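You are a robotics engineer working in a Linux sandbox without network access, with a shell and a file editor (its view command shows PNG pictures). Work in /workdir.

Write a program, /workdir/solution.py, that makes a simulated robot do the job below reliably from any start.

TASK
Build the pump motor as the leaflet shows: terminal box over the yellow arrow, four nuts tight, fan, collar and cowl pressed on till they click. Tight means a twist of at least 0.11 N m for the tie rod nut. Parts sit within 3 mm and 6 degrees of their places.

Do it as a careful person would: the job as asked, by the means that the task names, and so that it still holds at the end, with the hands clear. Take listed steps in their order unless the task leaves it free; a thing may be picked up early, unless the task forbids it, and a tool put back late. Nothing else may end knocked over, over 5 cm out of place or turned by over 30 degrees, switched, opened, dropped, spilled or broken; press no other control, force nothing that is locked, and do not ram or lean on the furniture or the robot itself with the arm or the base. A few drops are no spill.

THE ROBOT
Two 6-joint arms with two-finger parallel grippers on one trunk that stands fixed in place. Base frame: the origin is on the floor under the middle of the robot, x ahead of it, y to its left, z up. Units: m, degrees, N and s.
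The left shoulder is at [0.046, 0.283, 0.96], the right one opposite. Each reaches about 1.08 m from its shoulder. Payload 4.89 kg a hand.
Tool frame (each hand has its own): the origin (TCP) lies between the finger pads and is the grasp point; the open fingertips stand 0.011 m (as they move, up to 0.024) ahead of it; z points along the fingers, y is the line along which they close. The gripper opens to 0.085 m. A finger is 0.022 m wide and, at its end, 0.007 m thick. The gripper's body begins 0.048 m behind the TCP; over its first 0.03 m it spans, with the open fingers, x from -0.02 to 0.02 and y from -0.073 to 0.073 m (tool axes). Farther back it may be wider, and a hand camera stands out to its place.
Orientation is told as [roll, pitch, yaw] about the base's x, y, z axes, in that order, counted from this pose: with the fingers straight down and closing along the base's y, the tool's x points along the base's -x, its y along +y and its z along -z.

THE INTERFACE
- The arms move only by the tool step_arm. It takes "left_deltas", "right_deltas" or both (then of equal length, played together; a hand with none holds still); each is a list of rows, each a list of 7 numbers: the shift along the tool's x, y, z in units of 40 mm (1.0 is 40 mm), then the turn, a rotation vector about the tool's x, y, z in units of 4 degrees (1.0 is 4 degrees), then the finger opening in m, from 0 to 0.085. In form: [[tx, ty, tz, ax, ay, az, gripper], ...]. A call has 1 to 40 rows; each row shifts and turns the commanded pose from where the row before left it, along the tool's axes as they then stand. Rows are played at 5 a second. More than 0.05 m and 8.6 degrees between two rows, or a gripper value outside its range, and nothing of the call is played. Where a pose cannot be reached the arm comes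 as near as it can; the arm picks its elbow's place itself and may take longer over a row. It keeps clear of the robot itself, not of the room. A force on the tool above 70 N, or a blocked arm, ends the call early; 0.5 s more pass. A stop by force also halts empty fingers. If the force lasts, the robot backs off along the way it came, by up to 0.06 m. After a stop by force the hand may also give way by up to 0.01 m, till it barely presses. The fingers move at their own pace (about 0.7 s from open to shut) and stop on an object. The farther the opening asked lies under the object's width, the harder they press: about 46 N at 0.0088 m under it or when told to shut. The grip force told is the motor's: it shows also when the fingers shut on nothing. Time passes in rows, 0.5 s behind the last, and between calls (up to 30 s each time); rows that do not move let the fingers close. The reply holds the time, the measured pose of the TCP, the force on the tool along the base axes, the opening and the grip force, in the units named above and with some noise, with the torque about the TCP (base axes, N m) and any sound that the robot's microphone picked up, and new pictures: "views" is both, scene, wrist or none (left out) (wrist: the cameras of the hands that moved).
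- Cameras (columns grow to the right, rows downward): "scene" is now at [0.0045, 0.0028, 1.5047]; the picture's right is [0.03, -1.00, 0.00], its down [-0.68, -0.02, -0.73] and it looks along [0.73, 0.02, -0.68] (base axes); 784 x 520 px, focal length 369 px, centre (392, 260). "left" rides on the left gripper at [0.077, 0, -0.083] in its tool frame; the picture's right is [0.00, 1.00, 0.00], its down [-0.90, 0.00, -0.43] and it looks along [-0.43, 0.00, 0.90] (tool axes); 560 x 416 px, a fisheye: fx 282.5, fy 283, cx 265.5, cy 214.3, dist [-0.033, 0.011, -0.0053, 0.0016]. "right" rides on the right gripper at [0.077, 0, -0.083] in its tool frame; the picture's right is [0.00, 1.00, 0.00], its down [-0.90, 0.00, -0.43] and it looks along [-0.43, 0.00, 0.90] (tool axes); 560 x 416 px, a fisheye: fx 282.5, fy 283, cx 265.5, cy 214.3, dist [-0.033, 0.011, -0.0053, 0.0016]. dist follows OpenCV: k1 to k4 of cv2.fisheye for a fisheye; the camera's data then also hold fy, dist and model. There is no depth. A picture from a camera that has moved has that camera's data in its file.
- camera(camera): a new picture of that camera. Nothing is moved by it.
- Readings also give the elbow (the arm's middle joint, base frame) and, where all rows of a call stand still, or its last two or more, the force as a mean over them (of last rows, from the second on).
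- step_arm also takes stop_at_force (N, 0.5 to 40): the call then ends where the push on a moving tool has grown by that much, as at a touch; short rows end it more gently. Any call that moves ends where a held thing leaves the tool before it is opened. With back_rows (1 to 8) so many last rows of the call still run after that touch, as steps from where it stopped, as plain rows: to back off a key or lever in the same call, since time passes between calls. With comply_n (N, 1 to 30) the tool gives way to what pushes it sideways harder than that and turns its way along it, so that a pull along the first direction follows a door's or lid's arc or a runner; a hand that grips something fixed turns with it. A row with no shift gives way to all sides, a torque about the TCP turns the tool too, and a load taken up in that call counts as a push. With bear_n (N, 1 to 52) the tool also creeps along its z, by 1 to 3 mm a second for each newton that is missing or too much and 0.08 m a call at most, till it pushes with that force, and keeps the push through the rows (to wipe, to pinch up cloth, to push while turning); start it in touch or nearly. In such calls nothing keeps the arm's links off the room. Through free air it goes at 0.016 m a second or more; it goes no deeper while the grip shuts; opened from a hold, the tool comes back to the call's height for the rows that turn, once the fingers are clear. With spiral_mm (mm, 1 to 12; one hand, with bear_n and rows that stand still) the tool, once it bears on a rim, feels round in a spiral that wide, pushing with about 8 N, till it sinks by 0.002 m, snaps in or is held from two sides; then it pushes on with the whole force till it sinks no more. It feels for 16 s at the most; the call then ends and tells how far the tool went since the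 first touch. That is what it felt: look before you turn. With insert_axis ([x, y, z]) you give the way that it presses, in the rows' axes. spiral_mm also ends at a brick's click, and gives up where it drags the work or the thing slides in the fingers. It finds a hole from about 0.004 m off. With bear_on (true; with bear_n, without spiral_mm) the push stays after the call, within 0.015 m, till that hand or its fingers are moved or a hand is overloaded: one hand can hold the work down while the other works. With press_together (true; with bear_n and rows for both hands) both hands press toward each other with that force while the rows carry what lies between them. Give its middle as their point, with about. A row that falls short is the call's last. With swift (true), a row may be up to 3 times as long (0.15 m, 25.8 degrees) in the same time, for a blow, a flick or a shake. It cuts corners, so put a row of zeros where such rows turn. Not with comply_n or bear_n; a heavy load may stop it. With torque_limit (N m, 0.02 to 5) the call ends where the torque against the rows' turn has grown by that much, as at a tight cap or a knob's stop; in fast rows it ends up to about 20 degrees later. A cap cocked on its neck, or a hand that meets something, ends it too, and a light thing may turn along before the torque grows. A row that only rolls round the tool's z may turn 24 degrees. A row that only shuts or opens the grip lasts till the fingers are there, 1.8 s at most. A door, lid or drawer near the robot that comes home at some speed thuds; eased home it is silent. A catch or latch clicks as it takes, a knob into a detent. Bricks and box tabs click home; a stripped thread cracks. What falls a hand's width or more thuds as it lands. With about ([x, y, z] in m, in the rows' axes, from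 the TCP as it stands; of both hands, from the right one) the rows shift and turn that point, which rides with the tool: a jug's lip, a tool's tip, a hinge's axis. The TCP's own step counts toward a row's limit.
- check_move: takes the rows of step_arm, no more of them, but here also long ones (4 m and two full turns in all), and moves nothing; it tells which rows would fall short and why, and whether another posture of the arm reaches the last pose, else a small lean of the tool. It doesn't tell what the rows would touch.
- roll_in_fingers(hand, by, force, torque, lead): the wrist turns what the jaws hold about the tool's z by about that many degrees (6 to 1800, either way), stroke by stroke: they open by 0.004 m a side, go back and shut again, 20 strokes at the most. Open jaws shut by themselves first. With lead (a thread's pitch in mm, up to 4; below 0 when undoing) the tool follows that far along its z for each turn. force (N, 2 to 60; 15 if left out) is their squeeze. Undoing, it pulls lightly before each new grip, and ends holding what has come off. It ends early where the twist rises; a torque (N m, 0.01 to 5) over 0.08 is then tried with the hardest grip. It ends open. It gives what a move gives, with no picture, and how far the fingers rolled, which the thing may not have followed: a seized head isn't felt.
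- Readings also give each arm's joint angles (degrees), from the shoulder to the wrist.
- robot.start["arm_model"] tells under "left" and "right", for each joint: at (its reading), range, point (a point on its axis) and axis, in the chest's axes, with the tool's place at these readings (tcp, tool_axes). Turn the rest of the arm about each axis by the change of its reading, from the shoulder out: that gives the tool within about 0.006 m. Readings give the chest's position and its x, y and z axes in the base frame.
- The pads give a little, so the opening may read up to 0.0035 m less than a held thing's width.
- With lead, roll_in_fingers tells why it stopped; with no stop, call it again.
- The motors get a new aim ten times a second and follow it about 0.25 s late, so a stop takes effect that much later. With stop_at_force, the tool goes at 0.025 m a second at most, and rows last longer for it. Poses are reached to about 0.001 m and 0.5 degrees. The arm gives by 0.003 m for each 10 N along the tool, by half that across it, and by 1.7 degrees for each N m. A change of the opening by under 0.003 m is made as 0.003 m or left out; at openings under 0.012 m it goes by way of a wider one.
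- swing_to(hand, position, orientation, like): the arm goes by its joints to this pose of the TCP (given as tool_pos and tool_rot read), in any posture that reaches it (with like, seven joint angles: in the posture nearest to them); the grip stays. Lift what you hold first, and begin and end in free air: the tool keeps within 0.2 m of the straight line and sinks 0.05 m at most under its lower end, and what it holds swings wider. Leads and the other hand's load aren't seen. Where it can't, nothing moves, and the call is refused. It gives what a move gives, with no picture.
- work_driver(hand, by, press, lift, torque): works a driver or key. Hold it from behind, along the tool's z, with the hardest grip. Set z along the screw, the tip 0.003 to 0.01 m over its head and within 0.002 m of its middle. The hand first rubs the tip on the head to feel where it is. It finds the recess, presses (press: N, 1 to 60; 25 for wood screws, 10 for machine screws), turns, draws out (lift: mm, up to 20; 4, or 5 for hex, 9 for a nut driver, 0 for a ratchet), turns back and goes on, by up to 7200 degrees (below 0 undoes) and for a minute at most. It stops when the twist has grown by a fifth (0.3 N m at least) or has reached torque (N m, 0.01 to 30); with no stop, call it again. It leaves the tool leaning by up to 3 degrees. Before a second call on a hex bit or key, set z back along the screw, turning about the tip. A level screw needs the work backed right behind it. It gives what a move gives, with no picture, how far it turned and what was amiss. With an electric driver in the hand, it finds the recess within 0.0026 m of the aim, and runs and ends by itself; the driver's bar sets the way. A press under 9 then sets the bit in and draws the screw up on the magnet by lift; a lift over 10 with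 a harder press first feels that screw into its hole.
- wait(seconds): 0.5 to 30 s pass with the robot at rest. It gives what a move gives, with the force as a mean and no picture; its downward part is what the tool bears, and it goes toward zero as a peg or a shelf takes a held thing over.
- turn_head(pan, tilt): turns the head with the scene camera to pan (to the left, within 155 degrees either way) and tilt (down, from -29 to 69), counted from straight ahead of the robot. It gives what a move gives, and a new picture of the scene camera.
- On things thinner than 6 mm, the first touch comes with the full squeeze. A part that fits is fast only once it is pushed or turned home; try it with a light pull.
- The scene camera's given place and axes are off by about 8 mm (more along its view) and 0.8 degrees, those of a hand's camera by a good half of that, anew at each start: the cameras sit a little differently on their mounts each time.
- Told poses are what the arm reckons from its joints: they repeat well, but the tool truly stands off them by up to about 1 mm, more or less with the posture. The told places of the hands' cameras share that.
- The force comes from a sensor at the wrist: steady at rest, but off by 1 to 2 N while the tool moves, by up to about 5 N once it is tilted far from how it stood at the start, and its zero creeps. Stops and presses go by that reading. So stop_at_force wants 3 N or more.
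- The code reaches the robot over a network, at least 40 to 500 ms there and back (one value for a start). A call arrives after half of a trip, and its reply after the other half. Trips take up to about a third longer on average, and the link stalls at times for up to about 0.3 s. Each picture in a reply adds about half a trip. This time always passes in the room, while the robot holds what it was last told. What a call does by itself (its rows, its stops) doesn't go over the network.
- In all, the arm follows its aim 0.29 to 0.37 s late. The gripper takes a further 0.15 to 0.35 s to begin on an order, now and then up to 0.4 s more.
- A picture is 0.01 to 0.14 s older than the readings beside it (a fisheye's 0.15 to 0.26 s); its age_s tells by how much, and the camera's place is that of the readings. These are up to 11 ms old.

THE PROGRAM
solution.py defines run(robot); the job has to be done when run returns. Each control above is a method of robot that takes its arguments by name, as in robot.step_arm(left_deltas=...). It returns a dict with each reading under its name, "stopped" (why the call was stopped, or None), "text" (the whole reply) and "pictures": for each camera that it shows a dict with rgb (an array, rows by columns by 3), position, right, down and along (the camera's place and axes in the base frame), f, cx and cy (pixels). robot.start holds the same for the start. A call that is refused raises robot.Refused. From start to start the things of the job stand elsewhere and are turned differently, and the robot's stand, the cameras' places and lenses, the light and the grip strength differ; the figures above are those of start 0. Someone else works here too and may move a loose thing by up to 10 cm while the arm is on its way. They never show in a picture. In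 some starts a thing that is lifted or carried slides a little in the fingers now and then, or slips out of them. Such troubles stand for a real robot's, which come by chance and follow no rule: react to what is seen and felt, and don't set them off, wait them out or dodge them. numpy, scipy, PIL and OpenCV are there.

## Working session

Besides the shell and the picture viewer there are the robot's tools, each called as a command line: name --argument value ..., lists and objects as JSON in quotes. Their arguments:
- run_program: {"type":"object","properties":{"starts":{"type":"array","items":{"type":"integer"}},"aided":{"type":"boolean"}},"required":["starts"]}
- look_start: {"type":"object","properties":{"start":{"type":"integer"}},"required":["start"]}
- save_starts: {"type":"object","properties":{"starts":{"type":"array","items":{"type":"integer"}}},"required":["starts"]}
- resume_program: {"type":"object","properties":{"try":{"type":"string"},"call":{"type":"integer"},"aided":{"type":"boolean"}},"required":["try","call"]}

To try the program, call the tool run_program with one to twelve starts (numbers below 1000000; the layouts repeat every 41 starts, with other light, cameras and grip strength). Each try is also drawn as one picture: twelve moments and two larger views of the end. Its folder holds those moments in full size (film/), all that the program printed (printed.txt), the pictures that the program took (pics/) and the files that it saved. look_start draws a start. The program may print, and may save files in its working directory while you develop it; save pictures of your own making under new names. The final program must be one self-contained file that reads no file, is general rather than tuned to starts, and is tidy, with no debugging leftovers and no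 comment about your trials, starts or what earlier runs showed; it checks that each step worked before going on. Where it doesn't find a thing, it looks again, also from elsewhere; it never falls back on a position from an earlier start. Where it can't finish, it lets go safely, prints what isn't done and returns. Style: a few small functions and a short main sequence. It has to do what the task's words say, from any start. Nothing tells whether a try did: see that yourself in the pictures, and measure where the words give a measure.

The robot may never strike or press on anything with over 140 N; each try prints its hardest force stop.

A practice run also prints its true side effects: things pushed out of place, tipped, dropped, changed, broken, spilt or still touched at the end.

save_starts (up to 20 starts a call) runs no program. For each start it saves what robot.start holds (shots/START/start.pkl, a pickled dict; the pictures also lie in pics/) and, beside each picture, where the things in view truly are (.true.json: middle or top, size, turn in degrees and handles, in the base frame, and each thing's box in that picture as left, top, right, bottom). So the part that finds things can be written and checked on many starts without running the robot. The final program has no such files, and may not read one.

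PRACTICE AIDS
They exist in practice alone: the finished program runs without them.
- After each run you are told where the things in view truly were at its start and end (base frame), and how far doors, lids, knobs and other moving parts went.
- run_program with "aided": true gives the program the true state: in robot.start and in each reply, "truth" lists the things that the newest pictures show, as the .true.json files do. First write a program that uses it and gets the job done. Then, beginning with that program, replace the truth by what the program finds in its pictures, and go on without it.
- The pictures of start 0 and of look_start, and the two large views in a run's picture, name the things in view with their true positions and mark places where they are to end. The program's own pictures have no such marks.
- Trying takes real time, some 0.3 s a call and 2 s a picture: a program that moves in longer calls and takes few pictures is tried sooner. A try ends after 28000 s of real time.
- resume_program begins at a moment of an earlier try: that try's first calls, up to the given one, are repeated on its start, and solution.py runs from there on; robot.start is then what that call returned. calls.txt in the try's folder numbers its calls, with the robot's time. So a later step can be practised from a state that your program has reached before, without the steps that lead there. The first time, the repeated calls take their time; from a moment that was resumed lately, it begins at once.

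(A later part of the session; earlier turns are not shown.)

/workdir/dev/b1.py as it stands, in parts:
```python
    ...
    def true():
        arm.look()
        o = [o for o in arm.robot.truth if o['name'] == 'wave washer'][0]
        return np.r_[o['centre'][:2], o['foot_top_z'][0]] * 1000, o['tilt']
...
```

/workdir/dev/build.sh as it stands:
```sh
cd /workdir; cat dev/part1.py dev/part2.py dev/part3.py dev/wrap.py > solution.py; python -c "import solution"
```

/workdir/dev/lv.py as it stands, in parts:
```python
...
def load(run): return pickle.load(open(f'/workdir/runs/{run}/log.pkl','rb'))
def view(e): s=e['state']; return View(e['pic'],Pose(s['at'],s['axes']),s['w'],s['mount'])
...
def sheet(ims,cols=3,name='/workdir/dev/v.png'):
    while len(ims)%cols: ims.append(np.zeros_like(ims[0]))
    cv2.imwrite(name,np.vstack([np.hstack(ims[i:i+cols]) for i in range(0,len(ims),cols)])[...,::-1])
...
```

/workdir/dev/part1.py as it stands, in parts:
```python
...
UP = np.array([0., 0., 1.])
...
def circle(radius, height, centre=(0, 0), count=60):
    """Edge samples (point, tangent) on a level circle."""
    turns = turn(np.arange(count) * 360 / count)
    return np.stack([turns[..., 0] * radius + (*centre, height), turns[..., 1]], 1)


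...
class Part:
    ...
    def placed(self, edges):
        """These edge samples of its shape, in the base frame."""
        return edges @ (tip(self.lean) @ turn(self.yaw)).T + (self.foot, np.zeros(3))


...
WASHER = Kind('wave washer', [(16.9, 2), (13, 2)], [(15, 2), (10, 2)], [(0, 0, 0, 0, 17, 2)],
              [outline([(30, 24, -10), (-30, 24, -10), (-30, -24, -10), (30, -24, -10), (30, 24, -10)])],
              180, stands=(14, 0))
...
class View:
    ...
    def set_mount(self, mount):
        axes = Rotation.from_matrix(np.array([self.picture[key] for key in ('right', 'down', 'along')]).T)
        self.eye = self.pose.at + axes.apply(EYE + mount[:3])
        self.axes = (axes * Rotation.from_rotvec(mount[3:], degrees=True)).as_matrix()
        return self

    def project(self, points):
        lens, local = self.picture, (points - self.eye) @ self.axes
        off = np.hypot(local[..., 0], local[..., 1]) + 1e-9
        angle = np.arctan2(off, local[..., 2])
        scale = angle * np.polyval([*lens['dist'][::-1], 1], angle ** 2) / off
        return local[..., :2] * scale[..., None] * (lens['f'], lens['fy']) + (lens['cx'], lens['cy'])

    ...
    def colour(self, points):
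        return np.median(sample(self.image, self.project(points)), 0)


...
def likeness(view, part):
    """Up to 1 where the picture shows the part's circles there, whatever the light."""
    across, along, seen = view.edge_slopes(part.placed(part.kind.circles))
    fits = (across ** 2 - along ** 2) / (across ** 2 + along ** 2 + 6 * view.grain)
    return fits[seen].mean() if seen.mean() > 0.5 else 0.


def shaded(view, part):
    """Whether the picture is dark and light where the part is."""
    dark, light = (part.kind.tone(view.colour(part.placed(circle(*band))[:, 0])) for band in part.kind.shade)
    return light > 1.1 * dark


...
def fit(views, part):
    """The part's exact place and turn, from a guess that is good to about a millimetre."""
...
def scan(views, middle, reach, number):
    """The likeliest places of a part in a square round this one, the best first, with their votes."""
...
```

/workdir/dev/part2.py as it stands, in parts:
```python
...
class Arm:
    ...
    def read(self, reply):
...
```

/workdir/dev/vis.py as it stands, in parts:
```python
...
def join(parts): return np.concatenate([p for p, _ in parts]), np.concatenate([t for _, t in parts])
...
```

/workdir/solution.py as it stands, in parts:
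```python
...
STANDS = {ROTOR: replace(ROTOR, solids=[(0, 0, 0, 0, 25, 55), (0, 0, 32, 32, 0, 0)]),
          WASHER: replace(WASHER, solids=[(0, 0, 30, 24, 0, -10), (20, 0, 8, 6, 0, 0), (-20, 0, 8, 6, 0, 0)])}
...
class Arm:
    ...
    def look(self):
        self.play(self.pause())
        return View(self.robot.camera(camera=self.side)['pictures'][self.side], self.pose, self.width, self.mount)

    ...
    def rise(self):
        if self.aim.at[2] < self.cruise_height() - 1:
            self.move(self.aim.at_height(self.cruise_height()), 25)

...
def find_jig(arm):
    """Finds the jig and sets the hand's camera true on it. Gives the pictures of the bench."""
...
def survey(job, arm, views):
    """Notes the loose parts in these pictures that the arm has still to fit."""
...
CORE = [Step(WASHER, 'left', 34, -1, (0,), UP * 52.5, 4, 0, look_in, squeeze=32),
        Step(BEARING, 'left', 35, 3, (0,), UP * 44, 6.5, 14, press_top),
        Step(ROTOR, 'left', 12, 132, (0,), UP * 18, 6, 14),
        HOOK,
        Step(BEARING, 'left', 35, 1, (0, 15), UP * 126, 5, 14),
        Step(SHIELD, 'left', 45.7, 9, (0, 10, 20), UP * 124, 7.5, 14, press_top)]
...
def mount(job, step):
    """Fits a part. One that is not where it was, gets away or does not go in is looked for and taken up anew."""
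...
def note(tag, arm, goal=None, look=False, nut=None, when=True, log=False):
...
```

```bash
cd /workdir; ls runs | tail -40; ls runs/053_start29 | head; cat runs/053_start29/printed.txt | head -30; sed -n 60,110p runs/053_start29/calls.txt | cut -c1-200; cat dev/wrap.py; cat dev/body.py; cat dev/b_washer.py; cat dev/lv.py
```

```text
045_start17
045_start18
046_start17
047_start18
048_start18
049_start17
050_start14
050_start28
050_start33
050_start36
051_start19
051_start22
051_start23
051_start36
052_start36
053_start24
053_start26
053_start27
053_start29
053_start30
053_start32
053_start34
053_start35
053_start38
053_start39
053_start40
053_start45
054_start29
054_start46
054_start47
054_start48
054_start49
054_start50
054_start51
054_start52
054_start53
054_start54
054_start55
054_start56
055_start29
calls.txt
film
film.png
pics
printed.txt
solution.py
Looking again: the wave washer slipped out.
Not done: the wave washer could not be fitted. Still to fit: wave washer, bearing, rotor, stator housing, bearing, rear end shield, nut, nut, nut, nut, fan, collar, cowl
60 95.9 s camera
61 98.0 s step_arm
62 99.2 s step_arm
63 99.5 s camera
64 113.5 s check_move
65 115.3 s step_arm
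66 118.2 s step_arm
67 119.4 s step_arm
68 119.7 s camera
69 126.6 s step_arm
70 127.8 s step_arm
71 128.1 s camera
72 129.9 s step_arm
73 132.6 s step_arm
74 134.6 s step_arm
75 136.6 s step_arm
76 140.0 s step_arm
77 142.5 s step_arm
78 144.0 s step_arm
79 146.3 s step_arm
80 147.4 s step_arm
81 147.7 s camera
82 150.1 s step_arm
83 151.2 s step_arm
84 151.5 s camera
85 153.8 s step_arm
86 155.0 s step_arm
87 155.3 s camera
88 157.6 s step_arm
89 158.8 s step_arm
90 159.1 s camera
91 172.3 s step_arm
92 174.1 s step_arm
93 179.7 s step_arm
94 181.0 s step_arm
95 181.3 s camera
96 182.6 s step_arm
97 186.1 s step_arm
98 187.3 s step_arm
99 187.6 s camera
100 189.5 s step_arm
101 191.5 s step_arm
102 194.4 s step_arm
103 195.6 s step_arm
104 195.9 s camera
105 198.2 s step_arm
106 199.4 s step_arm
107 199.7 s camera
108 201.9 s step_arm
109 203.1 s step_arm
110 203.4 s camera


# ======== development wrapper
import pickle as _pickle, traceback as _tb
_NAMES = {WASHER:'wave washer',BEARING:'orange-sealed bearing',ROTOR:'motor rotor',SHIELD:'rear end shield',STATOR:'upright stator housing',NUT:'tie rod nut',TOPPLED_NUT:'tie rod nut',FAN:'cooling fan',COLLAR:'fan collar',COWL:'fan cowl'}
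class _Spy:
    def __init__(s, robot): s.r, s.start, s.n, s.log, s.truth, s.t, s.out = robot, robot.start, 0, [], [], 0, open('notes.txt', 'w'); s.Refused = robot.Refused
    def __getattr__(s, name):
        f = getattr(s.r, name)
        def call(**kw):
            r = f(**kw); s.last = r; s.n += 1; s.t = r.get('time_s', s.t); s.truth = r.get('truth', s.truth)
            if r.get('stopped') and 'as was asked' not in r['stopped']: s.say('  STOP', r['stopped'][:150])
            if r.get('heard'): s.say('  HEARD', r['heard'])
            if name != 'check_move' and any('out of reach' in k for k in r): s.say('  SHORT', [(k, v) for k, v in r.items() if 'out of reach' in k])
            _watch(s)
            if name == 'camera': s.log.append(dict(n=s.n, side=kw['camera'], pic=r['pictures'][kw['camera']], truth=r.get('truth'), where=[f.name for f in _tb.extract_stack()[-6:-1]], state=_state(kw['camera'])))
            return r
        return call
    def say(s, *a): print(s.n, int(s.t), *a, file=s.out, flush=True)
_arms = {}
def _state(side):
    a = _arms.get(side)
    if a is None: return None
    h = a.hold
    return dict(at=a.pose.at, axes=a.pose.axes, w=a.width, mount=a.mount, jig=a.jig and (a.jig.foot, a.jig.yaw), hold=h and (h.step.kind.name, h.part.foot, h.part.yaw, h.pose.at, h.pose.axes))
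_init = Arm.__init__
def _arm_init(self, robot, side): _init(self, robot, side); _arms[side] = self
Arm.__init__ = _arm_init
_buf = []
def _true(s, k, foot):
    c = [o for o in s.truth or [] if o['name'] == _NAMES[k]]
    if not c: return ''
    o = min(c, key=lambda o: np.linalg.norm(np.array(o['centre']) * 1000 - foot)); f = np.r_[np.array(o['centre'][:2]), o['foot_top_z'][0]] * 1000
    if k is STATOR: f = f + turn(o['yaw'] + 90)[:, 0] * 11.5
    return 'true %s d %s y%d t%d' % (_f(f, 0), _f(f - foot), o['yaw'], o['tilt'])
def _f(v, n=1): return '(' + ' '.join('%.*f' % (n, x) for x in v) + ')'
_last = {}
_ref = {}
def _watch(s):
    for side, a in _arms.items():
        h = a.hold
        if not h or not s.last or side + '_tool_pos' not in s.last: continue
        c = [o for o in s.truth or [] if o['name'] == _NAMES[h.step.kind]]
        if not c: continue
        at = 1000 * np.array(s.last[side + '_tool_pos'])
        o = min(c, key=lambda o: np.linalg.norm(np.array(o['centre']) * 1000 - at))
        axes = Rotation.from_euler('xyz', s.last[side + '_tool_rot'], degrees=True).as_matrix() @ pointing(0, 0)
        d = (np.array(o['centre']) * 1000 - at) @ axes
        if np.linalg.norm(d) > 300: continue
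        old = _ref.get(id(h))
        if old is None: _ref[id(h)] = (d, o['tilt'], h); continue
        if np.linalg.norm(d - old[0]) > 2.2 or abs(o['tilt'] - old[1]) > 2:
            s.say('  MOVED', h.step.kind.name[:6], _f(d - old[0]), 't%d' % o['tilt'], 'at', _f(at, 0), [f.name for f in _tb.extract_stack()[-8:-3]])
            _ref[id(h)] = (d, o['tilt'], h)
def note(tag, arm, goal=None, look=False, nut=None, when=True, log=False):
    if not when: return
    if log: _buf.append(tag); return
    if look: arm.look()
    s = arm.robot; t = ''
    if arm.hold: _last[arm.side] = arm.hold
    h = arm.hold or (_last.get(arm.side) if tag.split()[0] in ('pushed', 'click', 'pressed', 'SLIP') else None)
    if nut: t = _true(s, NUT, nut.foot) + ' ' + ' '.join(_buf); _buf.clear()
    elif h:
        foot = arm.pose.at + arm.pose.axes @ h.pose.axes.T @ (h.part.foot - h.pose.at); k = h.step.kind
        t = k.name[:6] + ' ' + (_true(s, k, foot) or _f(foot))
    s.say(tag, t, ('togo %s' % _f(arm.pose.at - goal.at)) if goal else '', 'w%.1f F%s' % (arm.width, _f(arm.force, 0)))
_run = run
def run(robot):
    spy = _Spy(robot)
    try: _run(spy)
    except Exception: spy.say(_tb.format_exc()); raise
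    finally: _pickle.dump(spy.log, open('log.pkl', 'wb'))
def build(job):
    a = restore(job, 'right')
    a.parts = []
    mount(job, HOOK)
    a.rise(); a.look(); note('end', a)
def build(job):
    arm = restore(job, 'left')
    step = CORE[0]
    def true():
        arm.look()
        o = [o for o in arm.robot.truth if o['name'] == 'wave washer'][0]
        return np.r_[o['centre'][:2], o['foot_top_z'][0]] * 1000, o['tilt']
    arm.jaws(46)
    for press, squeeze, tilt in ((1, 32.8, 0), (0, 32.8, 0), (2.5, 32.8, 0), (-0.7, 32.8, 0), (1, 33.2, 0), (1, 32.4, 0), (0, 33.2, 0), (2.5, 33.2, 0), (1, 32, 0), (1, 33.5, 0), (4, 33, 0), (1, 33, 0)):
        foot, _ = true()
        pose = grip_pose(replace(step, tips=0), Part(WASHER, foot), 0, tilt)
        arm.cruise(pose + UP * 30) if arm.aim.at[2] > 850 else None
        arm.move(pose + UP * 12); arm.jaws(46)
        arm.feel(pose + UP * -6, 1)
        touch = arm.pose.at[2] - pose.at[2]
        arm.play(arm.line(arm.pose + UP * -press) + arm.pause())
        f = arm.force.copy()
        arm.jaws(squeeze)
        w = arm.width; g = arm.force.copy()
        arm.play(arm.line(arm.pose + UP * 8, 1) + arm.pause())
        arm.play(arm.line(arm.pose + UP * 20, 5) + arm.pause())
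        arm.robot.say('VAR', press, squeeze, tilt, 'touch %.1f F %.1f %.1f w %.1f -> %.1f' % (touch, f[2], g[2], w, arm.width), true())
        arm.feel(pose + UP * 2, 3); arm.jaws(46); arm.move(pose + UP * 40)
import sys, pickle; sys.path.insert(0,'/workdir')
exec(open('/workdir/dev/part1.py').read()+open('/workdir/dev/part2.py').read()+open('/workdir/dev/part3.py').read())
np.set_printoptions(precision=2,suppress=True,linewidth=200)
def load(run): return pickle.load(open(f'/workdir/runs/{run}/log.pkl','rb'))
def view(e): s=e['state']; return View(e['pic'],Pose(s['at'],s['axes']),s['w'],s['mount'])
def draw(v,part=None):
    im=v.picture['rgb'].copy()
    if part is not None:
        for u in v.project(part.placed(part.kind.edges)[:,0]):
            if 0<=u[0]<559 and 0<=u[1]<415: im[int(u[1]+.5),int(u[0]+.5)]=(255,0,255)
    return im
def sheet(ims,cols=3,name='/workdir/dev/v.png'):
    while len(ims)%cols: ims.append(np.zeros_like(ims[0]))
    cv2.imwrite(name,np.vstack([np.hstack(ims[i:i+cols]) for i in range(0,len(ims),cols)])[...,::-1])
def note(*a,**k): pass
```

```bash
cd /workdir; sh dev/build.sh; cat >> solution.py <<'EOF'

def build(job):
    arm = job.arm = job.arms['left']
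    views = find_jig(arm)
    job.fixed = [arm.jig]
    survey(job, arm, views)
    job.fixed += [replace(part, kind=STANDS[part.kind]) for part in arm.parts if part.kind in STANDS]
    mount(job, CORE[0])
    arm.rise(); arm.look(); note('end', arm)
EOF
```

```text
(no output)
```

resume_program --try "053_start29" --call 78 --aided true

```text
start 29: the program ran to its end; ended at 694 s after 204 calls; force stops 0; side effects: none; picture: runs/056_start29/film.png
truly, at the start (base frame, m): wave washer middle [0.73, 0.37, 0.755], turned -90.0 degrees; orange-sealed bearing middle [0.807, 0.28, 0.745], turned -107.0 degrees; orange-sealed bearing middle [0.7, 0.233, 0.745], turned -53.0 degrees; motor rotor middle [0.87, 0.24, 0.825], turned -90.0 degrees; upright stator housing middle [0.842, -0.112, 0.778], turned -105.0 degrees; rear end shield middle [0.989, 0.323, 0.749], turned -119.0 degrees; tie rod nut middle [0.738, -0.114, 0.745], turned -64.0 degrees; tie rod nut middle [0.664, -0.128, 0.745], turned -48.0 degrees; tie rod nut middle [0.717, -0.081, 0.745], turned -75.0 degrees; tie rod nut middle [0.711, -0.236, 0.745], turned -36.0 degrees; cooling fan middle [0.896, -0.265, 0.751], turned -103.0 degrees; fan collar middle [0.806, -0.289, 0.744], turned -127.0 degrees; fan cowl middle [1.032, -0.187, 0.765], turned -83.0 degrees; nut driver middle [0.664, 0.057, 0.755], turned -70.0 degrees
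truly, at the end (base frame, m): wave washer middle [0.794, 0.252, 0.747], turned 1.0 degrees; orange-sealed bearing middle [0.807, 0.28, 0.745], turned -107.0 degrees; orange-sealed bearing middle [0.7, 0.233, 0.745], turned -53.0 degrees; motor rotor middle [0.87, 0.24, 0.825], turned -90.0 degrees; upright stator housing middle [0.842, -0.112, 0.778], turned -105.0 degrees; rear end shield middle [0.989, 0.323, 0.749], turned -119.0 degrees; tie rod nut middle [0.738, -0.114, 0.745], turned -64.0 degrees; tie rod nut middle [0.664, -0.128, 0.745], turned -48.0 degrees; tie rod nut middle [0.717, -0.081, 0.745], turned -75.0 degrees; tie rod nut middle [0.711, -0.236, 0.745], turned -36.0 degrees; cooling fan middle [0.896, -0.265, 0.751], turned -103.0 degrees; fan collar middle [0.806, -0.289, 0.744], turned -127.0 degrees; fan cowl middle [1.032, -0.187, 0.765], turned -83.0 degrees; nut driver middle [0.664, 0.057, 0.755], turned -70.0 degrees
Not done: the wave washer could not be fitted. Still to fit: wave washer, bearing, rotor, stator housing, bearing, rear end shield, nut, nut, nut, nut, fan, collar, cowl
```

```bash
cd /workdir; cut -c1-220 runs/056_start29/notes.txt | head -70
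```

```text
31 184 survey rea(989 323 740 -28) rot(870 240 744 0) bea(807 280 740 0) bea(700 233 740 0) wav(794 252 746 48)   w85.2 F(1 0 0)
39 211 seen [795.  253.6 744.6] lean [25. -9.] 0.58 0.65   w46.4 F(-1 -0 0)
41 216 touch 6.6   w46.4 F(-0 0 1)
41 216 miss (array([794., 252., 746.]), 32, 0)   w46.4 F(-0 0 1)
55 235 survey rea(989 323 740 -29) rot(870 240 743 0) bea(807 280 739 0) bea(701 233 739 0)   w85.2 F(1 0 -0)
55 235 propped? [700.2 232.6 750.1] lean [  5.9 -10.5] like [0.84, 0.0, 0.0, 0.9]    w85.2 F(1 0 -0)
55 235 propped? [806.7 281.5 749.4] lean [-3.1 -8.1] like [0.75, 0.82, 0.78, 0.71]    w85.2 F(1 0 -0)
55 235 propped? [657.   78.8 758.6] lean [9.7 4.6] like [0.52, 0.0, 0.0, 0.51]    w85.2 F(1 0 -0)
55 235 propped? [794.8 253.3 745.4] lean [20.5 -9. ] like [0.63, 0.75, 0.63, 0.53]    w85.2 F(1 0 -0)
55 235 propped? [630.2 156.2 760.3] lean [-45.8 -20.1] like [0.46, 0.0, 0.0, 0.63]    w85.2 F(1 0 -0)
55 235 propped? [794.9 253.3 745.4] lean [20.4 -8.5] like [0.63, 0.74, 0.63, 0.53]    w85.2 F(1 0 -0)
55 235 propped? [657.   78.8 758.6] lean [9.5 4.9] like [0.52, 0.0, 0.0, 0.51]    w85.2 F(1 0 -0)
55 235 propped? [733.1 358.7 770.2] lean [-9.9  7.7] like [0.31, 0.0, 0.0, 0.36]    w85.2 F(1 0 -0)
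60 276 washer [-2. -2.  0.] 0.39   w42.4 F(0 -1 1)
64 282 washer [2. 0. 0.] 0.37   w42.4 F(-0 0 -0)
78 303 survey rea(989 324 740 -29) rot(870 240 744 0) bea(807 280 739 0) bea(701 233 738 0)   w85.2 F(-0 0 0)
78 303 propped? [700.5 233.7 749.2] lean [-10.2  -5.7] like [0.83, 0.79, 0.0, 0.81]    w85.2 F(-0 0 0)
78 303 propped? [806.9 281.1 749.6] lean [-6.  -8.2] like [0.73, 0.76, 0.81, 0.78]    w85.2 F(-0 0 0)
78 303 propped? [657.9  76.5 756.4] lean [5.3 8.1] like [0.47, 0.0, 0.0, 0.49]    w85.2 F(-0 0 0)
78 303 propped? [629.3 154.1 757.4] lean [46.7 18.4] like [0.48, 0.0, 0.0, 0.67]    w85.2 F(-0 0 0)
78 303 propped? [657.8  76.8 756.6] lean [5.3 8.7] like [0.47, 0.0, 0.0, 0.49]    w85.2 F(-0 0 0)
78 303 propped? [794.6 253.7 745.4] lean [19.3 -8.1] like [0.79, 0.74, 0.51, 0.41]    w85.2 F(-0 0 0)
78 303 propped? [866.8 -45.4 747.6] lean [19.  -3.6] like [0.0, 0.53, 0.28, 0.12]    w85.2 F(-0 0 0)
83 344 washer [-2. -2.  0.] 0.39   w42.4 F(-0 1 1)
87 350 washer [2. 0. 0.] 0.37   w42.4 F(-0 0 0)
101 370 survey rea(988 323 740 -29) rot(870 240 744 0) bea(807 280 739 0) bea(701 233 739 0)   w84.8 F(-0 0 -0)
101 370 propped? [806.8 282.4 748.7] lean [  3.6 -12. ] like [0.79, 0.81, 0.7, 0.77]    w84.8 F(-0 0 -0)
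101 370 propped? [702.4 234.5 744.8] lean [ 10.8 -13.3] like [0.81, 0.83, 0.82, 0.85]    w84.8 F(-0 0 -0)
101 370 propped? [656.9  78.3 758. ] lean [9.3 4.8] like [0.5, 0.0, 0.0, 0.52]    w84.8 F(-0 0 -0)
101 370 propped? [794.4 253.4 745.8] lean [20.5 -9.1] like [0.57, 0.75, 0.64, 0.59]    w84.8 F(-0 0 -0)
101 370 propped? [629.2 155.1 757.7] lean [-47.7 -32.1] like [0.42, 0.0, 0.0, 0.61]    w84.8 F(-0 0 -0)
101 370 propped? [794.5 253.4 745.7] lean [21.  -9.7] like [0.57, 0.75, 0.65, 0.59]    w84.8 F(-0 0 -0)
101 370 propped? [656.6  78.3 758.3] lean [8.7 5.3] like [0.5, 0.0, 0.0, 0.52]    w84.8 F(-0 0 -0)
106 411 washer [-2. -2.  0.] 0.41   w42.0 F(1 -0 0)
110 417 washer [2. 0. 0.] 0.37   w42.0 F(-0 0 -0)
124 437 survey rea(989 323 741 -28) rot(870 240 743 0) bea(807 281 740 0) bea(700 233 740 0)   w85.2 F(0 -0 -0)
124 437 propped? [701.  234.6 746.6] lean [10.8 -7. ] like [0.84, 0.0, 0.0, 0.9]    w85.2 F(0 -0 -0)
124 437 propped? [808.5 282.4 747.1] lean [12.5 -9.3] like [0.73, 0.87, 0.0, 0.68]    w85.2 F(0 -0 -0)
124 437 propped? [657.1  78.8 759. ] lean [ 8.5 10.2] like [0.52, 0.0, 0.0, 0.48]    w85.2 F(0 -0 -0)
124 437 propped? [630.  156.2 761.1] lean [-45.1 -17.8] like [0.47, 0.0, 0.0, 0.63]    w85.2 F(0 -0 -0)
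124 437 propped? [794.7 253.7 745.6] lean [22.7 -9.4] like [0.66, 0.62, 0.0, 0.56]    w85.2 F(0 -0 -0)
124 437 propped? [794.7 253.7 745.6] lean [22.5 -8.9] like [0.66, 0.62, 0.0, 0.56]    w85.2 F(0 -0 -0)
124 437 propped? [656.8  79.1 759.3] lean [8.7 9.2] like [0.52, 0.0, 0.0, 0.48]    w85.2 F(0 -0 -0)
124 437 propped? [737.6 352.2 730.5] lean [-52.2   0.1] like [0.28, 0.0, 0.0, 0.98]    w85.2 F(0 -0 -0)
129 479 washer [-2. -2.  0.] 0.40   w42.4 F(-0 0 0)
133 485 washer [2. 0. 0.] 0.32   w42.4 F(-0 1 0)
147 507 survey rea(989 323 740 -29) rot(870 240 744 0) bea(807 280 739 0) bea(701 233 739 0)   w85.2 F(-0 -0 0)
147 507 propped? [700.3 233.8 750.9] lean [-8.  -5.7] like [0.87, 0.0, 0.0, 0.85]    w85.2 F(-0 -0 0)
147 507 propped? [808.6 281.7 746.2] lean [ 8.2 -9.6] like [0.78, 0.82, 0.78, 0.7]    w85.2 F(-0 -0 0)
147 507 propped? [658.2  79.  757.2] lean [13.7  3. ] like [0.49, 0.0, 0.0, 0.49]    w85.2 F(-0 -0 0)
147 507 propped? [630.1 154.1 755.5] lean [-56.7 -20.8] like [0.36, 0.0, 0.0, 0.66]    w85.2 F(-0 -0 0)
147 507 propped? [794.9 253.4 745. ] lean [ 18.8 -10.1] like [0.8, 0.7, 0.61, 0.51]    w85.2 F(-0 -0 0)
147 507 propped? [658.5  78.7 757.2] lean [10.5  4.9] like [0.52, 0.0, 0.0, 0.47]    w85.2 F(-0 -0 0)
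147 507 propped? [757.4 366.5 747.7] lean [-0.3 67.3] like [0.97, 0.0, 0.0, 0.96]    w85.2 F(-0 -0 0)
152 548 washer [-2. -2.  0.] 0.40   w42.0 F(0 0 -1)
156 554 washer [2. 0. 0.] 0.33   w42.0 F(0 0 0)
170 574 survey rea(989 324 740 -29) rot(870 240 744 0) bea(807 281 739 0) bea(701 233 738 0)   w85.2 F(1 -0 -0)
170 574 propped? [700.2 234.2 750. ] lean [-10.5  -6.2] like [0.79, 0.78, 0.0, 0.78]    w85.2 F(1 -0 -0)
170 574 propped? [806.8 281.3 749.6] lean [ -5.1 -10.6] like [0.73, 0.79, 0.82, 0.77]    w85.2 F(1 -0 -0)
170 574 propped? [657.3  78.1 757.8] lean [10.7  6.2] like [0.47, 0.0, 0.0, 0.56]    w85.2 F(1 -0 -0)
170 574 propped? [853.9  37.6 786.4] lean [-3.9 -3.9] like [0.0, 0.79, 0.55, 0.71]    w85.2 F(1 -0 -0)
170 574 propped? [854.1  37.6 786.2] lean [-4.  -3.6] like [0.0, 0.78, 0.55, 0.71]    w85.2 F(1 -0 -0)
170 574 propped? [794.7 253.7 745.4] lean [19.1 -8.4] like [0.75, 0.8, 0.49, 0.45]    w85.2 F(1 -0 -0)
170 574 propped? [657.3  78.2 757.6] lean [10.9  5.7] like [0.46, 0.0, 0.0, 0.57]    w85.2 F(1 -0 -0)
170 574 propped? [748.8 359.5 738.2] lean [-5.9 -1.5] like [0.3, 0.29, 0.0, 0.42]    w85.2 F(1 -0 -0)
175 615 washer [-2. -2.  0.] 0.39   w42.4 F(-1 0 0)
179 621 washer [2. 0. 0.] 0.37   w42.4 F(0 -0 1)
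193 641 survey rea(989 323 740 -29) rot(870 240 744 0) bea(807 280 739 0) bea(701 233 739 0)   w85.2 F(0 1 -0)
193 641 propped? [701.5 234.4 746. ] lean [ 8.7 -7.4] like [0.82, 0.0, 0.0, 0.82]    w85.2 F(0 1 -0)
193 641 propped? [806.1 282.4 749.3] lean [  4.7 -10.6] like [0.78, 0.82, 0.72, 0.74]    w85.2 F(0 1 -0)
```

```bash
cd /workdir/dev; cat > t.py <<'EOF'
exec(open('/workdir/dev/lv.py').read())
L=load('056_start29')
for e in L[:22]: print(e['n'],e['where'])
w=[o for o in L[10]['truth'] if o['name']=='wave washer'][0]; print(w)
ims=[]
part=Part(WASHER,np.array([794.8,253.3,745.4]),0,np.array([20.5,-9]))
for e in L[10:16]:
    v=view(e)
    u=v.project(part.top).astype(int)
    print(e['n'],likeness(v,part),shaded(v,part),[WASHER.tone(v.colour(part.placed(circle(*b))[:,0])) for b in WASHER.shade])
    im=cv2.copyMakeBorder(v.picture['rgb'],100,100,100,100,cv2.BORDER_CONSTANT)[u[1]+20:u[1]+180,u[0]+20:u[0]+180]
    ims.append(cv2.resize(im,None,fx=3,fy=3,interpolation=cv2.INTER_CUBIC))
sheet(ims)
EOF
python t.py
```

```text
4 ['run', 'build', 'find_jig', 'tour', 'look']
7 ['run', 'build', 'find_jig', 'tour', 'look']
10 ['run', 'build', 'find_jig', 'tour', 'look']
13 ['run', 'build', 'find_jig', 'tour', 'look']
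16 ['run', 'run', 'build', 'find_jig', 'look']
19 ['run', 'run', 'build', 'find_jig', 'look']
22 ['run', 'run', 'build', 'find_jig', 'look']
25 ['run', 'run', 'build', 'find_jig', 'look']
28 ['run', 'run', 'build', 'find_jig', 'look']
31 ['run', 'run', 'build', 'find_jig', 'look']
36 ['pick', 'take', 'inspect', 'glimpse', 'look']
39 ['pick', 'take', 'inspect', 'glimpse', 'look']
46 ['build', 'mount', 'look_again', 'tour', 'look']
49 ['build', 'mount', 'look_again', 'tour', 'look']
52 ['build', 'mount', 'look_again', 'tour', 'look']
55 ['build', 'mount', 'look_again', 'tour', 'look']
60 ['run', 'build', 'mount', 'look_in', 'look']
64 ['run', 'build', 'mount', 'look_in', 'look']
69 ['build', 'mount', 'look_again', 'tour', 'look']
72 ['build', 'mount', 'look_again', 'tour', 'look']
75 ['build', 'mount', 'look_again', 'tour', 'look']
78 ['build', 'mount', 'look_again', 'tour', 'look']
{'name': 'wave washer', 'centre': [0.794, 0.252, 0.747], 'size': [0.034, 0.034, 0.002], 'yaw': 1.0, 'tilt': 159, 'foot_top_z': [0.738, 0.756]}
36 0.5831948925839096 False [np.float32(10.132544), np.float32(10.017054)]
39 0.6439369276778618 False [np.float32(8.616988), np.float32(9.122099)]
46 0.632818149840304 False [np.float32(12.2824335), np.float32(10.373593)]
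49 0.749848298400829 False [np.float32(12.493907), np.float32(10.131932)]
52 0.6311385978221757 False [np.float32(8.763398), np.float32(9.430703)]
55 0.5283680671255938 False [np.float32(9.412529), np.float32(9.684959)]
```

View /workdir/dev/v.png

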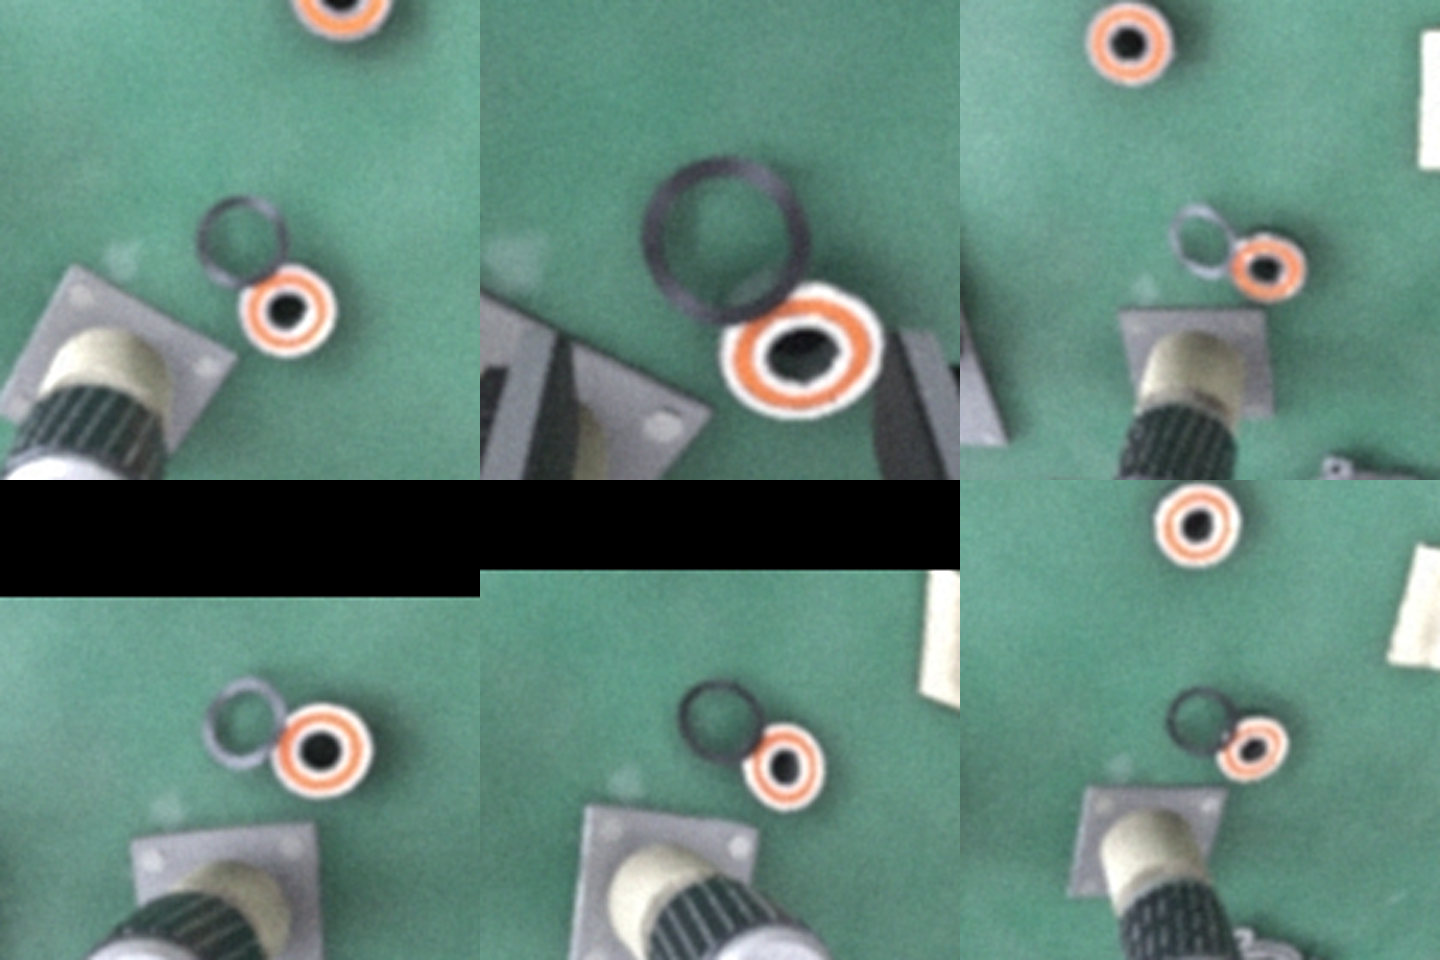

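```bash
cd /workdir/dev; cat > t.py <<'EOF'
exec(open('/workdir/dev/lv.py').read())
L=load('056_start29')
ims=[]
part=Part(WASHER,np.array([794.8,253.3,745.4]),0,np.array([20.5,-9]))
for e in L[10:16]:
    v=view(e)
    u=v.project(part.top).astype(int)
    print(e['n'],[v.colour(part.placed(circle(*b))[:,0])**2 for b in ((15,2),(10,2),(5,2),(20,2))])
    im=cv2.copyMakeBorder(v.picture['rgb'],100,100,100,100,cv2.BORDER_CONSTANT)[u[1]+60:u[1]+140,u[0]+60:u[0]+140]
    im=cv2.resize(im,None,fx=6,fy=6,interpolation=cv2.INTER_CUBIC)
    for p in v.project(part.placed(WASHER.circles)[:,0]):
        q=((p-u+40+0.5)*6).astype(int); cv2.circle(im,tuple(q.tolist()),1,(255,0,255),-1)
    ims.append(im)
sheet(ims)
EOF
python t.py
```

```text
36 [array([ 97.11, 103.12, 107.92], dtype=float32), array([ 79.65, 116.69, 106.59], dtype=float32), array([ 84.3 , 130.28, 114.85], dtype=float32), array([103.51, 155.79, 139.12], dtype=float32)]
39 [array([69.75, 72.78, 80.43], dtype=float32), array([66.06, 97.2 , 87.98], dtype=float32), array([ 73.78, 111.31,  98.93], dtype=float32), array([ 87.2 , 135.49, 118.62], dtype=float32)]
46 [array([140.11, 153.33, 159.47], dtype=float32), array([ 88.56, 123.02, 112.76], dtype=float32), array([ 83.35, 124.47, 109.82], dtype=float32), array([109.3 , 151.45, 139.06], dtype=float32)]
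49 [array([144.46, 157.53, 166.71], dtype=float32), array([ 84.57, 114.69, 110.05], dtype=float32), array([ 88.42, 129.81, 116.33], dtype=float32), array([106.3 , 149.86, 137.46], dtype=float32)]
52 [array([68.54, 80.74, 81.46], dtype=float32), array([ 72.06, 102.76,  93.43], dtype=float32), array([ 77.89, 119.41, 105.26], dtype=float32), array([ 89.43, 134.38, 118.02], dtype=float32)]
55 [array([76.08, 96.02, 94.4 ], dtype=float32), array([ 77.61, 106.23,  98.77], dtype=float32), array([ 73.71, 111.65,  98.57], dtype=float32), array([ 97.02, 144.46, 127.61], dtype=float32)]
```

View /workdir/dev/v.png

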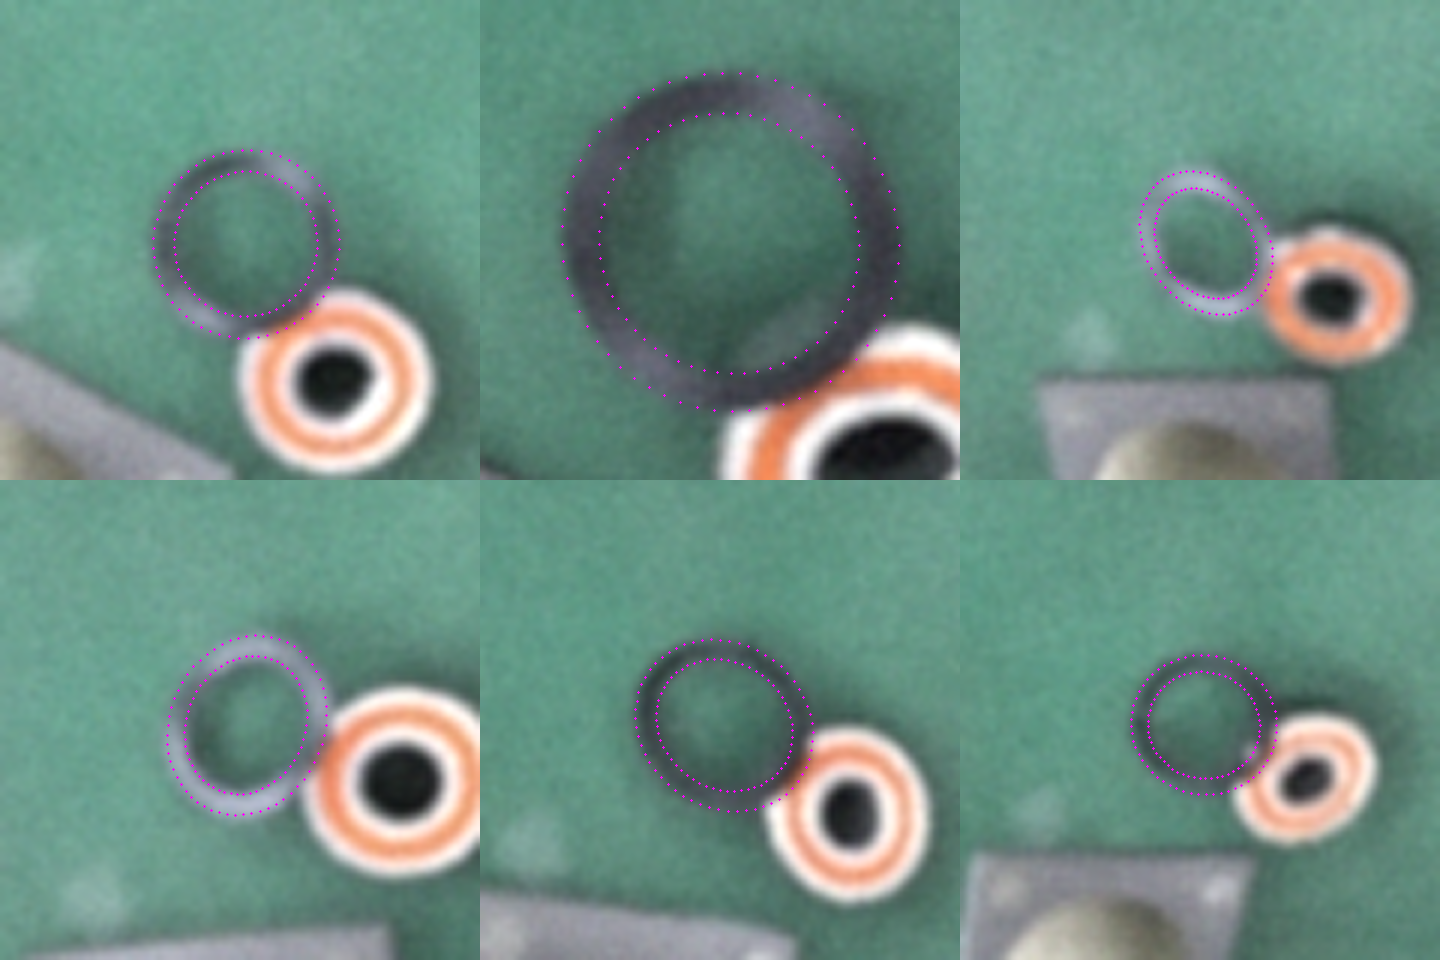

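```bash
cd /workdir/dev; cat t10.py; ls ../runs/*/log.pkl | wc -l; ls ../runs/*/log.pkl | tail -40 | xargs -n1 dirname | xargs -n1 basename | tr '\n' ' '; nproc; df -h /workdir | tail -1
```

```text
# regression of survey on logged tours
from lv import *
NAMES = {'wave washer':WASHER,'orange-sealed bearing':BEARING,'motor rotor':ROTOR,'rear end shield':SHIELD,'upright stator housing':STATOR,'tie rod nut':NUT,'cooling fan':FAN,'fan collar':COLLAR,'fan cowl':COWL}
class O: pass
for run in sys.argv[1:]:
    L=load(run)
    for side in ('right','left'):
        es=[e for e in L if e['side']==side]
        st=next(e['state'] for e in es if e['state']['jig'] is not None)
        vs=[view(e).set_mount(st['mount']) for e in es[:4]]
        arm=O(); arm.side=side; arm.sign=1 if side=='left' else -1; arm.jig=Part(JIG,*st['jig'])
        job=O(); job.todo=CORE+NUTS+TOP; job.fixed=[arm.jig]
        survey(job,arm,vs)
        T={(o['name'],tuple(o['centre'])):o for e in es[:4] for o in e['truth'] if o['name'] in NAMES}
        bad=[]
        for p in arm.parts:
            d=min([np.linalg.norm(np.array(o['centre'][:2])*1000-p.foot[:2]) for o in T.values() if NAMES[o['name']] is p.kind] or [999])
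            if d>(15 if p.kind is STATOR else 4): bad.append((p.kind.name,p.kind is TOPPLED_NUT,p.foot.round()))
        print(run,side,len(arm.parts),bad,flush=True)
63
039_start7 040_start7 041_start7 042_start13 042_start14 042_start17 042_start18 043_start17 044_start17 045_start13 045_start14 045_start17 045_start18 046_start17 047_start18 048_start18 049_start17 050_start14 050_start28 050_start33 050_start36 051_start19 051_start22 051_start23 051_start36 052_start36 054_start29 054_start46 054_start47 054_start48 054_start49 054_start50 054_start51 054_start52 054_start53 054_start54 054_start55 054_start56 055_start29 056_start29 2
/dev/vda        252G  6.3G   75G   8% /
```

```bash
cd /workdir/dev; cat > t.py <<'EOF'
from lv import *
import glob,os
tones={'mean':np.mean,'g3r2':lambda c:c[1]**3/c[0]**2,'g2r':lambda c:c[1]**2/c[0],'g3rb':lambda c:c[1]**3/c[0]/c[2]}
def ratios(v,p):
    cs=[v.colour(p.placed(circle(*b))[:,0]) for b in WASHER.shade]
    return ' '.join('%.2f'%(t(cs[1])/t(cs[0])) for t in tones.values())
runs=sorted(os.path.basename(os.path.dirname(p)) for p in glob.glob('../runs/*/log.pkl'))
for run in [r for r in runs if r[:3] in ('050','051','054','056')]:
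    L=load(run)
    es=[e for e in L if e['side']=='left']
    st=next((e['state'] for e in es if e['state']['jig'] is not None),None)
    if st is None: continue
    out=[]
    vs=[view(e).set_mount(st['mount']) for e in es[:4]]
    ws=[o for e in es[:4] for o in e['truth'] or [] if o['name']=='wave washer']
    if ws:
        p=fit(vs,Part(WASHER,np.array(ws[0]['centre'])*1000-UP))
        out+=[ratios(v,p) for v in vs if likeness(v,p)>0.6][:2]
    for e in [e for e in es if 'look_in' in e['where']][:1]:
        v=view(e); floor=st['jig'][0]+UP*42
        p,_=scan([v],Part(WASHER,floor),2,1)[0]
        out.append('IN %.2f '%likeness(v,p)+ratios(v,p))
    print(run,' | '.join(out))
EOF
python t.py
```

```text
050_start14 1.66 1.72 1.70 1.74 | 1.39 1.42 1.41 1.42 | IN 0.84 1.24 1.60 1.44 1.52
050_start28 1.47 1.50 1.49 1.51 | 1.39 1.44 1.42 1.40 | IN 0.88 1.26 2.00 1.65 1.75
050_start33 1.46 1.50 1.49 1.53 | 1.27 1.28 1.28 1.30 | IN 0.94 1.35 2.23 1.82 1.94
050_start36 1.47 1.47 1.47 1.52 | 1.26 1.25 1.26 1.28 | IN 0.85 1.37 2.17 1.79 1.90
051_start19 1.65 1.73 1.70 1.73 | 1.53 1.55 1.54 1.52 | IN 0.78 1.14 1.65 1.42 1.50
051_start22 1.36 1.37 1.37 1.42 | 1.24 1.22 1.23 1.25 | IN 0.87 1.32 2.09 1.72 1.82
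051_start23 1.50 1.53 1.52 1.51 | 1.28 1.29 1.29 1.28 | IN 0.88 1.34 1.80 1.59 1.67
051_start36 1.47 1.45 1.46 1.49 | 1.25 1.22 1.24 1.25 | IN 0.83 1.44 2.49 1.98 2.09
054_start29 1.35 1.36 1.36 1.39 | 1.22 1.22 1.22 1.22 | IN 0.74 1.22 1.78 1.53 1.63
054_start46 1.45 1.46 1.46 1.48 | 1.23 1.25 1.24 1.21 | IN 0.88 1.38 2.42 1.91 2.01
054_start47 1.36 1.41 1.39 1.38 | 1.23 1.28 1.26 1.23 | IN 0.87 1.32 1.97 1.67 1.75
054_start48 1.72 1.75 1.74 1.75 | 1.59 1.61 1.60 1.58 | IN 0.82 1.33 2.41 1.88 2.04
054_start49 1.38 1.39 1.39 1.40 | 1.21 1.18 1.19 1.19 | IN 0.86 1.31 2.19 1.77 1.87
054_start50 1.42 1.44 1.44 1.48 | 1.27 1.25 1.26 1.28 | IN 0.86 1.34 2.28 1.83 1.93
054_start51 1.58 1.59 1.59 1.64 | 1.38 1.36 1.37 1.37 | IN 0.80 1.26 1.82 1.56 1.63
054_start52 1.44 1.46 1.46 1.52 | 1.26 1.26 1.26 1.29 | IN 0.92 1.40 2.27 1.86 2.00
054_start53 1.44 1.45 1.46 1.53 | 1.30 1.30 1.30 1.33 | IN 0.90 1.37 2.23 1.82 1.91
054_start54 1.53 1.50 1.52 1.55 | 1.38 1.36 1.37 1.37 | IN 0.77 1.27 1.74 1.52 1.59
054_start55 1.66 1.66 1.66 1.68 | 1.42 1.43 1.43 1.42 | IN 0.74 1.38 1.80 1.61 1.65
054_start56 1.53 1.57 1.57 1.64 | 1.38 1.38 1.38 1.42 | IN 0.77 1.45 2.41 1.97 2.22
056_start29 1.11 1.48 1.32 1.40 | IN 0.39 0.87 0.77 0.82 0.82
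```

```bash
cd /workdir/dev; cat plantest.py | head -60; cat kin.py | head -50; cat ed.py; python - <<'EOF'
import json,glob,numpy as np
r=[]
for s in range(41):
    f=glob.glob(f'/workdir/shots/{s}/pics/*scene.true.json')
    if not f: continue
    T=json.load(open(f[0]))
    T=T if isinstance(T,list) else T.get('things',T)
    r.append((s,[ (round(o['yaw'])) for o in T if o['name']=='rear end shield']))
print(r)
EOF
```

```text
import sys, json, glob; sys.path.insert(0,'/workdir/dev')
import kin
exec(open('/workdir/dev/part1.py').read()+open('/workdir/dev/part2.py').read()+open('/workdir/dev/part3.py').read())
NAMES = {'wave washer':WASHER,'orange-sealed bearing':BEARING,'motor rotor':ROTOR,'rear end shield':SHIELD,'upright stator housing':STATOR,'tie rod nut':NUT,'cooling fan':FAN,'fan collar':COLLAR,'fan cowl':COWL}
def parts(s):
    T={}
    for f in glob.glob(f'/workdir/shots/{s}/pics/*.true.json'):
        d=json.load(open(f))
        for o in (d if isinstance(d,list) else d.get('things',d)): T[(o['name'],tuple(o['centre']))]=o
    out=[]
    for o in T.values():
        if o['name'] not in NAMES: continue
        k=NAMES[o['name']]; f=np.r_[o['centre'][:2],o['foot_top_z'][0]]*1000
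        if k is STATOR: f=f+turn(o['yaw']+90)[:,0]*11.5
        out.append(Part(k,f,wrap(o['yaw']+90,k.period)))
    return out
class Fake(Arm):
    def __init__(s, side):
        s.side=side; s.sign=1 if side=='left' else -1; s.shoulder=np.array([46,283*s.sign,960.]); s.hold=None; s.jig=Part(JIG,np.array([850,40,740.]),0)
    def reaches(s,pose):
        p=pose+turn(s.heading(pose.at))[:,0]*6
        return kin.ik(s.side,p.at/1000,p.axes)[1]<1 and kin.ik(s.side,p.at_height(s.cruise_height()).at/1000,p.axes)[1]<1
class J: pass
if __name__=='__main__':
  for s in range(40):
    P=parts(s); arms={sd:Fake(sd) for sd in ('left','right')}; job=J(); job.fixed=[arms['left'].jig]
    for sd,a in arms.items(): a.parts=[p for p in P if p.kind in [st.kind for st in CORE+NUTS+TOP if st.side==sd]]
    line=[]; job.fixed+=[replace(p,kind=STANDS[p.kind]) for p in P if p.kind in STANDS]
    for st in CORE+NUTS+TOP:
        a=arms[st.side]
        if any(p.kind is st.kind for p in a.parts):
            pl=plan_grip(a,st,a.parts,job.fixed+a.parts)
            if pl is None: line.append(st.kind.name[:4]+':NONE')
            else:
                others=job.fixed+[o for o in a.parts if o is not pl.part]
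                c=min(room(hand_points(pl.pose.back(b),st.width+12),others) for b in (0,LAST_LOOK))
                a.hold=pl; foot=a.jig.foot+st.seat; g=pl.pose_at(foot,placing_heading(a,foot))
                ok=st.kind is ROTOR or a.reaches(g); a.hold=None
                if c<8 or pl.tilt!=st.tilts[0] or not ok: line.append('%s:t%d c%d%s'%(st.kind.name[:4],pl.tilt,c,'' if ok else ' NOREACH'))
                a.parts.remove(pl.part)
        job.fixed.append(Part(st.kind,arms['left'].jig.foot+st.seat,0))
    if line: print(s,*line,end=' | ')
import numpy as np, pickle
from scipy.spatial.transform import Rotation as Rot
from scipy.optimize import least_squares
R0 = np.diag([-1., 1., -1.])
def ori(yaw=0., pitch=0., roll=0.):
    return Rot.from_euler('xyz', [roll, pitch, yaw], degrees=True).as_matrix() @ R0
st = pickle.load(open('/workdir/shots/0/start.pkl', 'rb'))
def fk(side, q, frames=False):
    m = st['arm_model'][side]; R = np.eye(3); t = np.array(st['chest position'], float); pts = []
    for a0, a, p, ax in zip(m['at'], q, m['point'], m['axis']):
        pts.append(R @ np.array(p) + t)
        if not any(ax): continue
        Ri = Rot.from_rotvec(np.array(ax) / np.linalg.norm(ax) * np.radians(a - a0)).as_matrix()
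        t = t + R @ (np.array(p) - Ri @ np.array(p)); R = R @ Ri
    if frames: return pts
    return R @ np.array(m['tcp']) + t, R @ np.array(m['tool_axes']).T
def ik(side, p, R, q0=None):
    m = st['arm_model'][side]; q0 = np.array(m['at'] if q0 is None else q0, float); idx = [0, 1, 3, 4, 5, 6]
    lo, hi = np.array(m['range'])[idx].T
    def f(x):
        q = q0.copy(); q[idx] = x; a, B = fk(side, q)
        return np.r_[(a - p) * 1000, Rot.from_matrix(B.T @ R).as_rotvec() * 300]
    r = least_squares(f, np.clip(q0[idx], lo + .01, hi - .01), bounds=(lo, hi)); q = q0.copy(); q[idx] = r.x
    return q, np.linalg.norm(r.fun)
def sub(f, a, b):
    s = open(f).read(); assert s.count(a) == 1, (f, a, s.count(a)); open(f, 'w').write(s.replace(a, b))
[(0, [-100]), (1, [-114]), (2, [-99]), (3, [-56]), (4, [-52]), (5, [-112]), (6, [-85]), (7, [-77]), (8, [-78]), (9, [-106]), (10, [-67]), (11, [-113]), (12, [-68]), (13, [-76]), (14, [-56]), (15, [-46]), (16, [-91]), (17, [-80]), (18, [-90]), (19, [-61]), (20, [-50]), (21, [-44]), (22, [-98]), (23, [-73]), (24, [-90]), (25, [-97]), (26, [-95]), (27, [-95]), (28, [-115]), (29, [-119]), (30, [-53]), (31, [-104]), (32, [-105]), (33, [-98]), (34, [-91]), (35, [-106]), (36, [-99]), (37, [-105]), (38, [-49]), (39, [-107])]
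```

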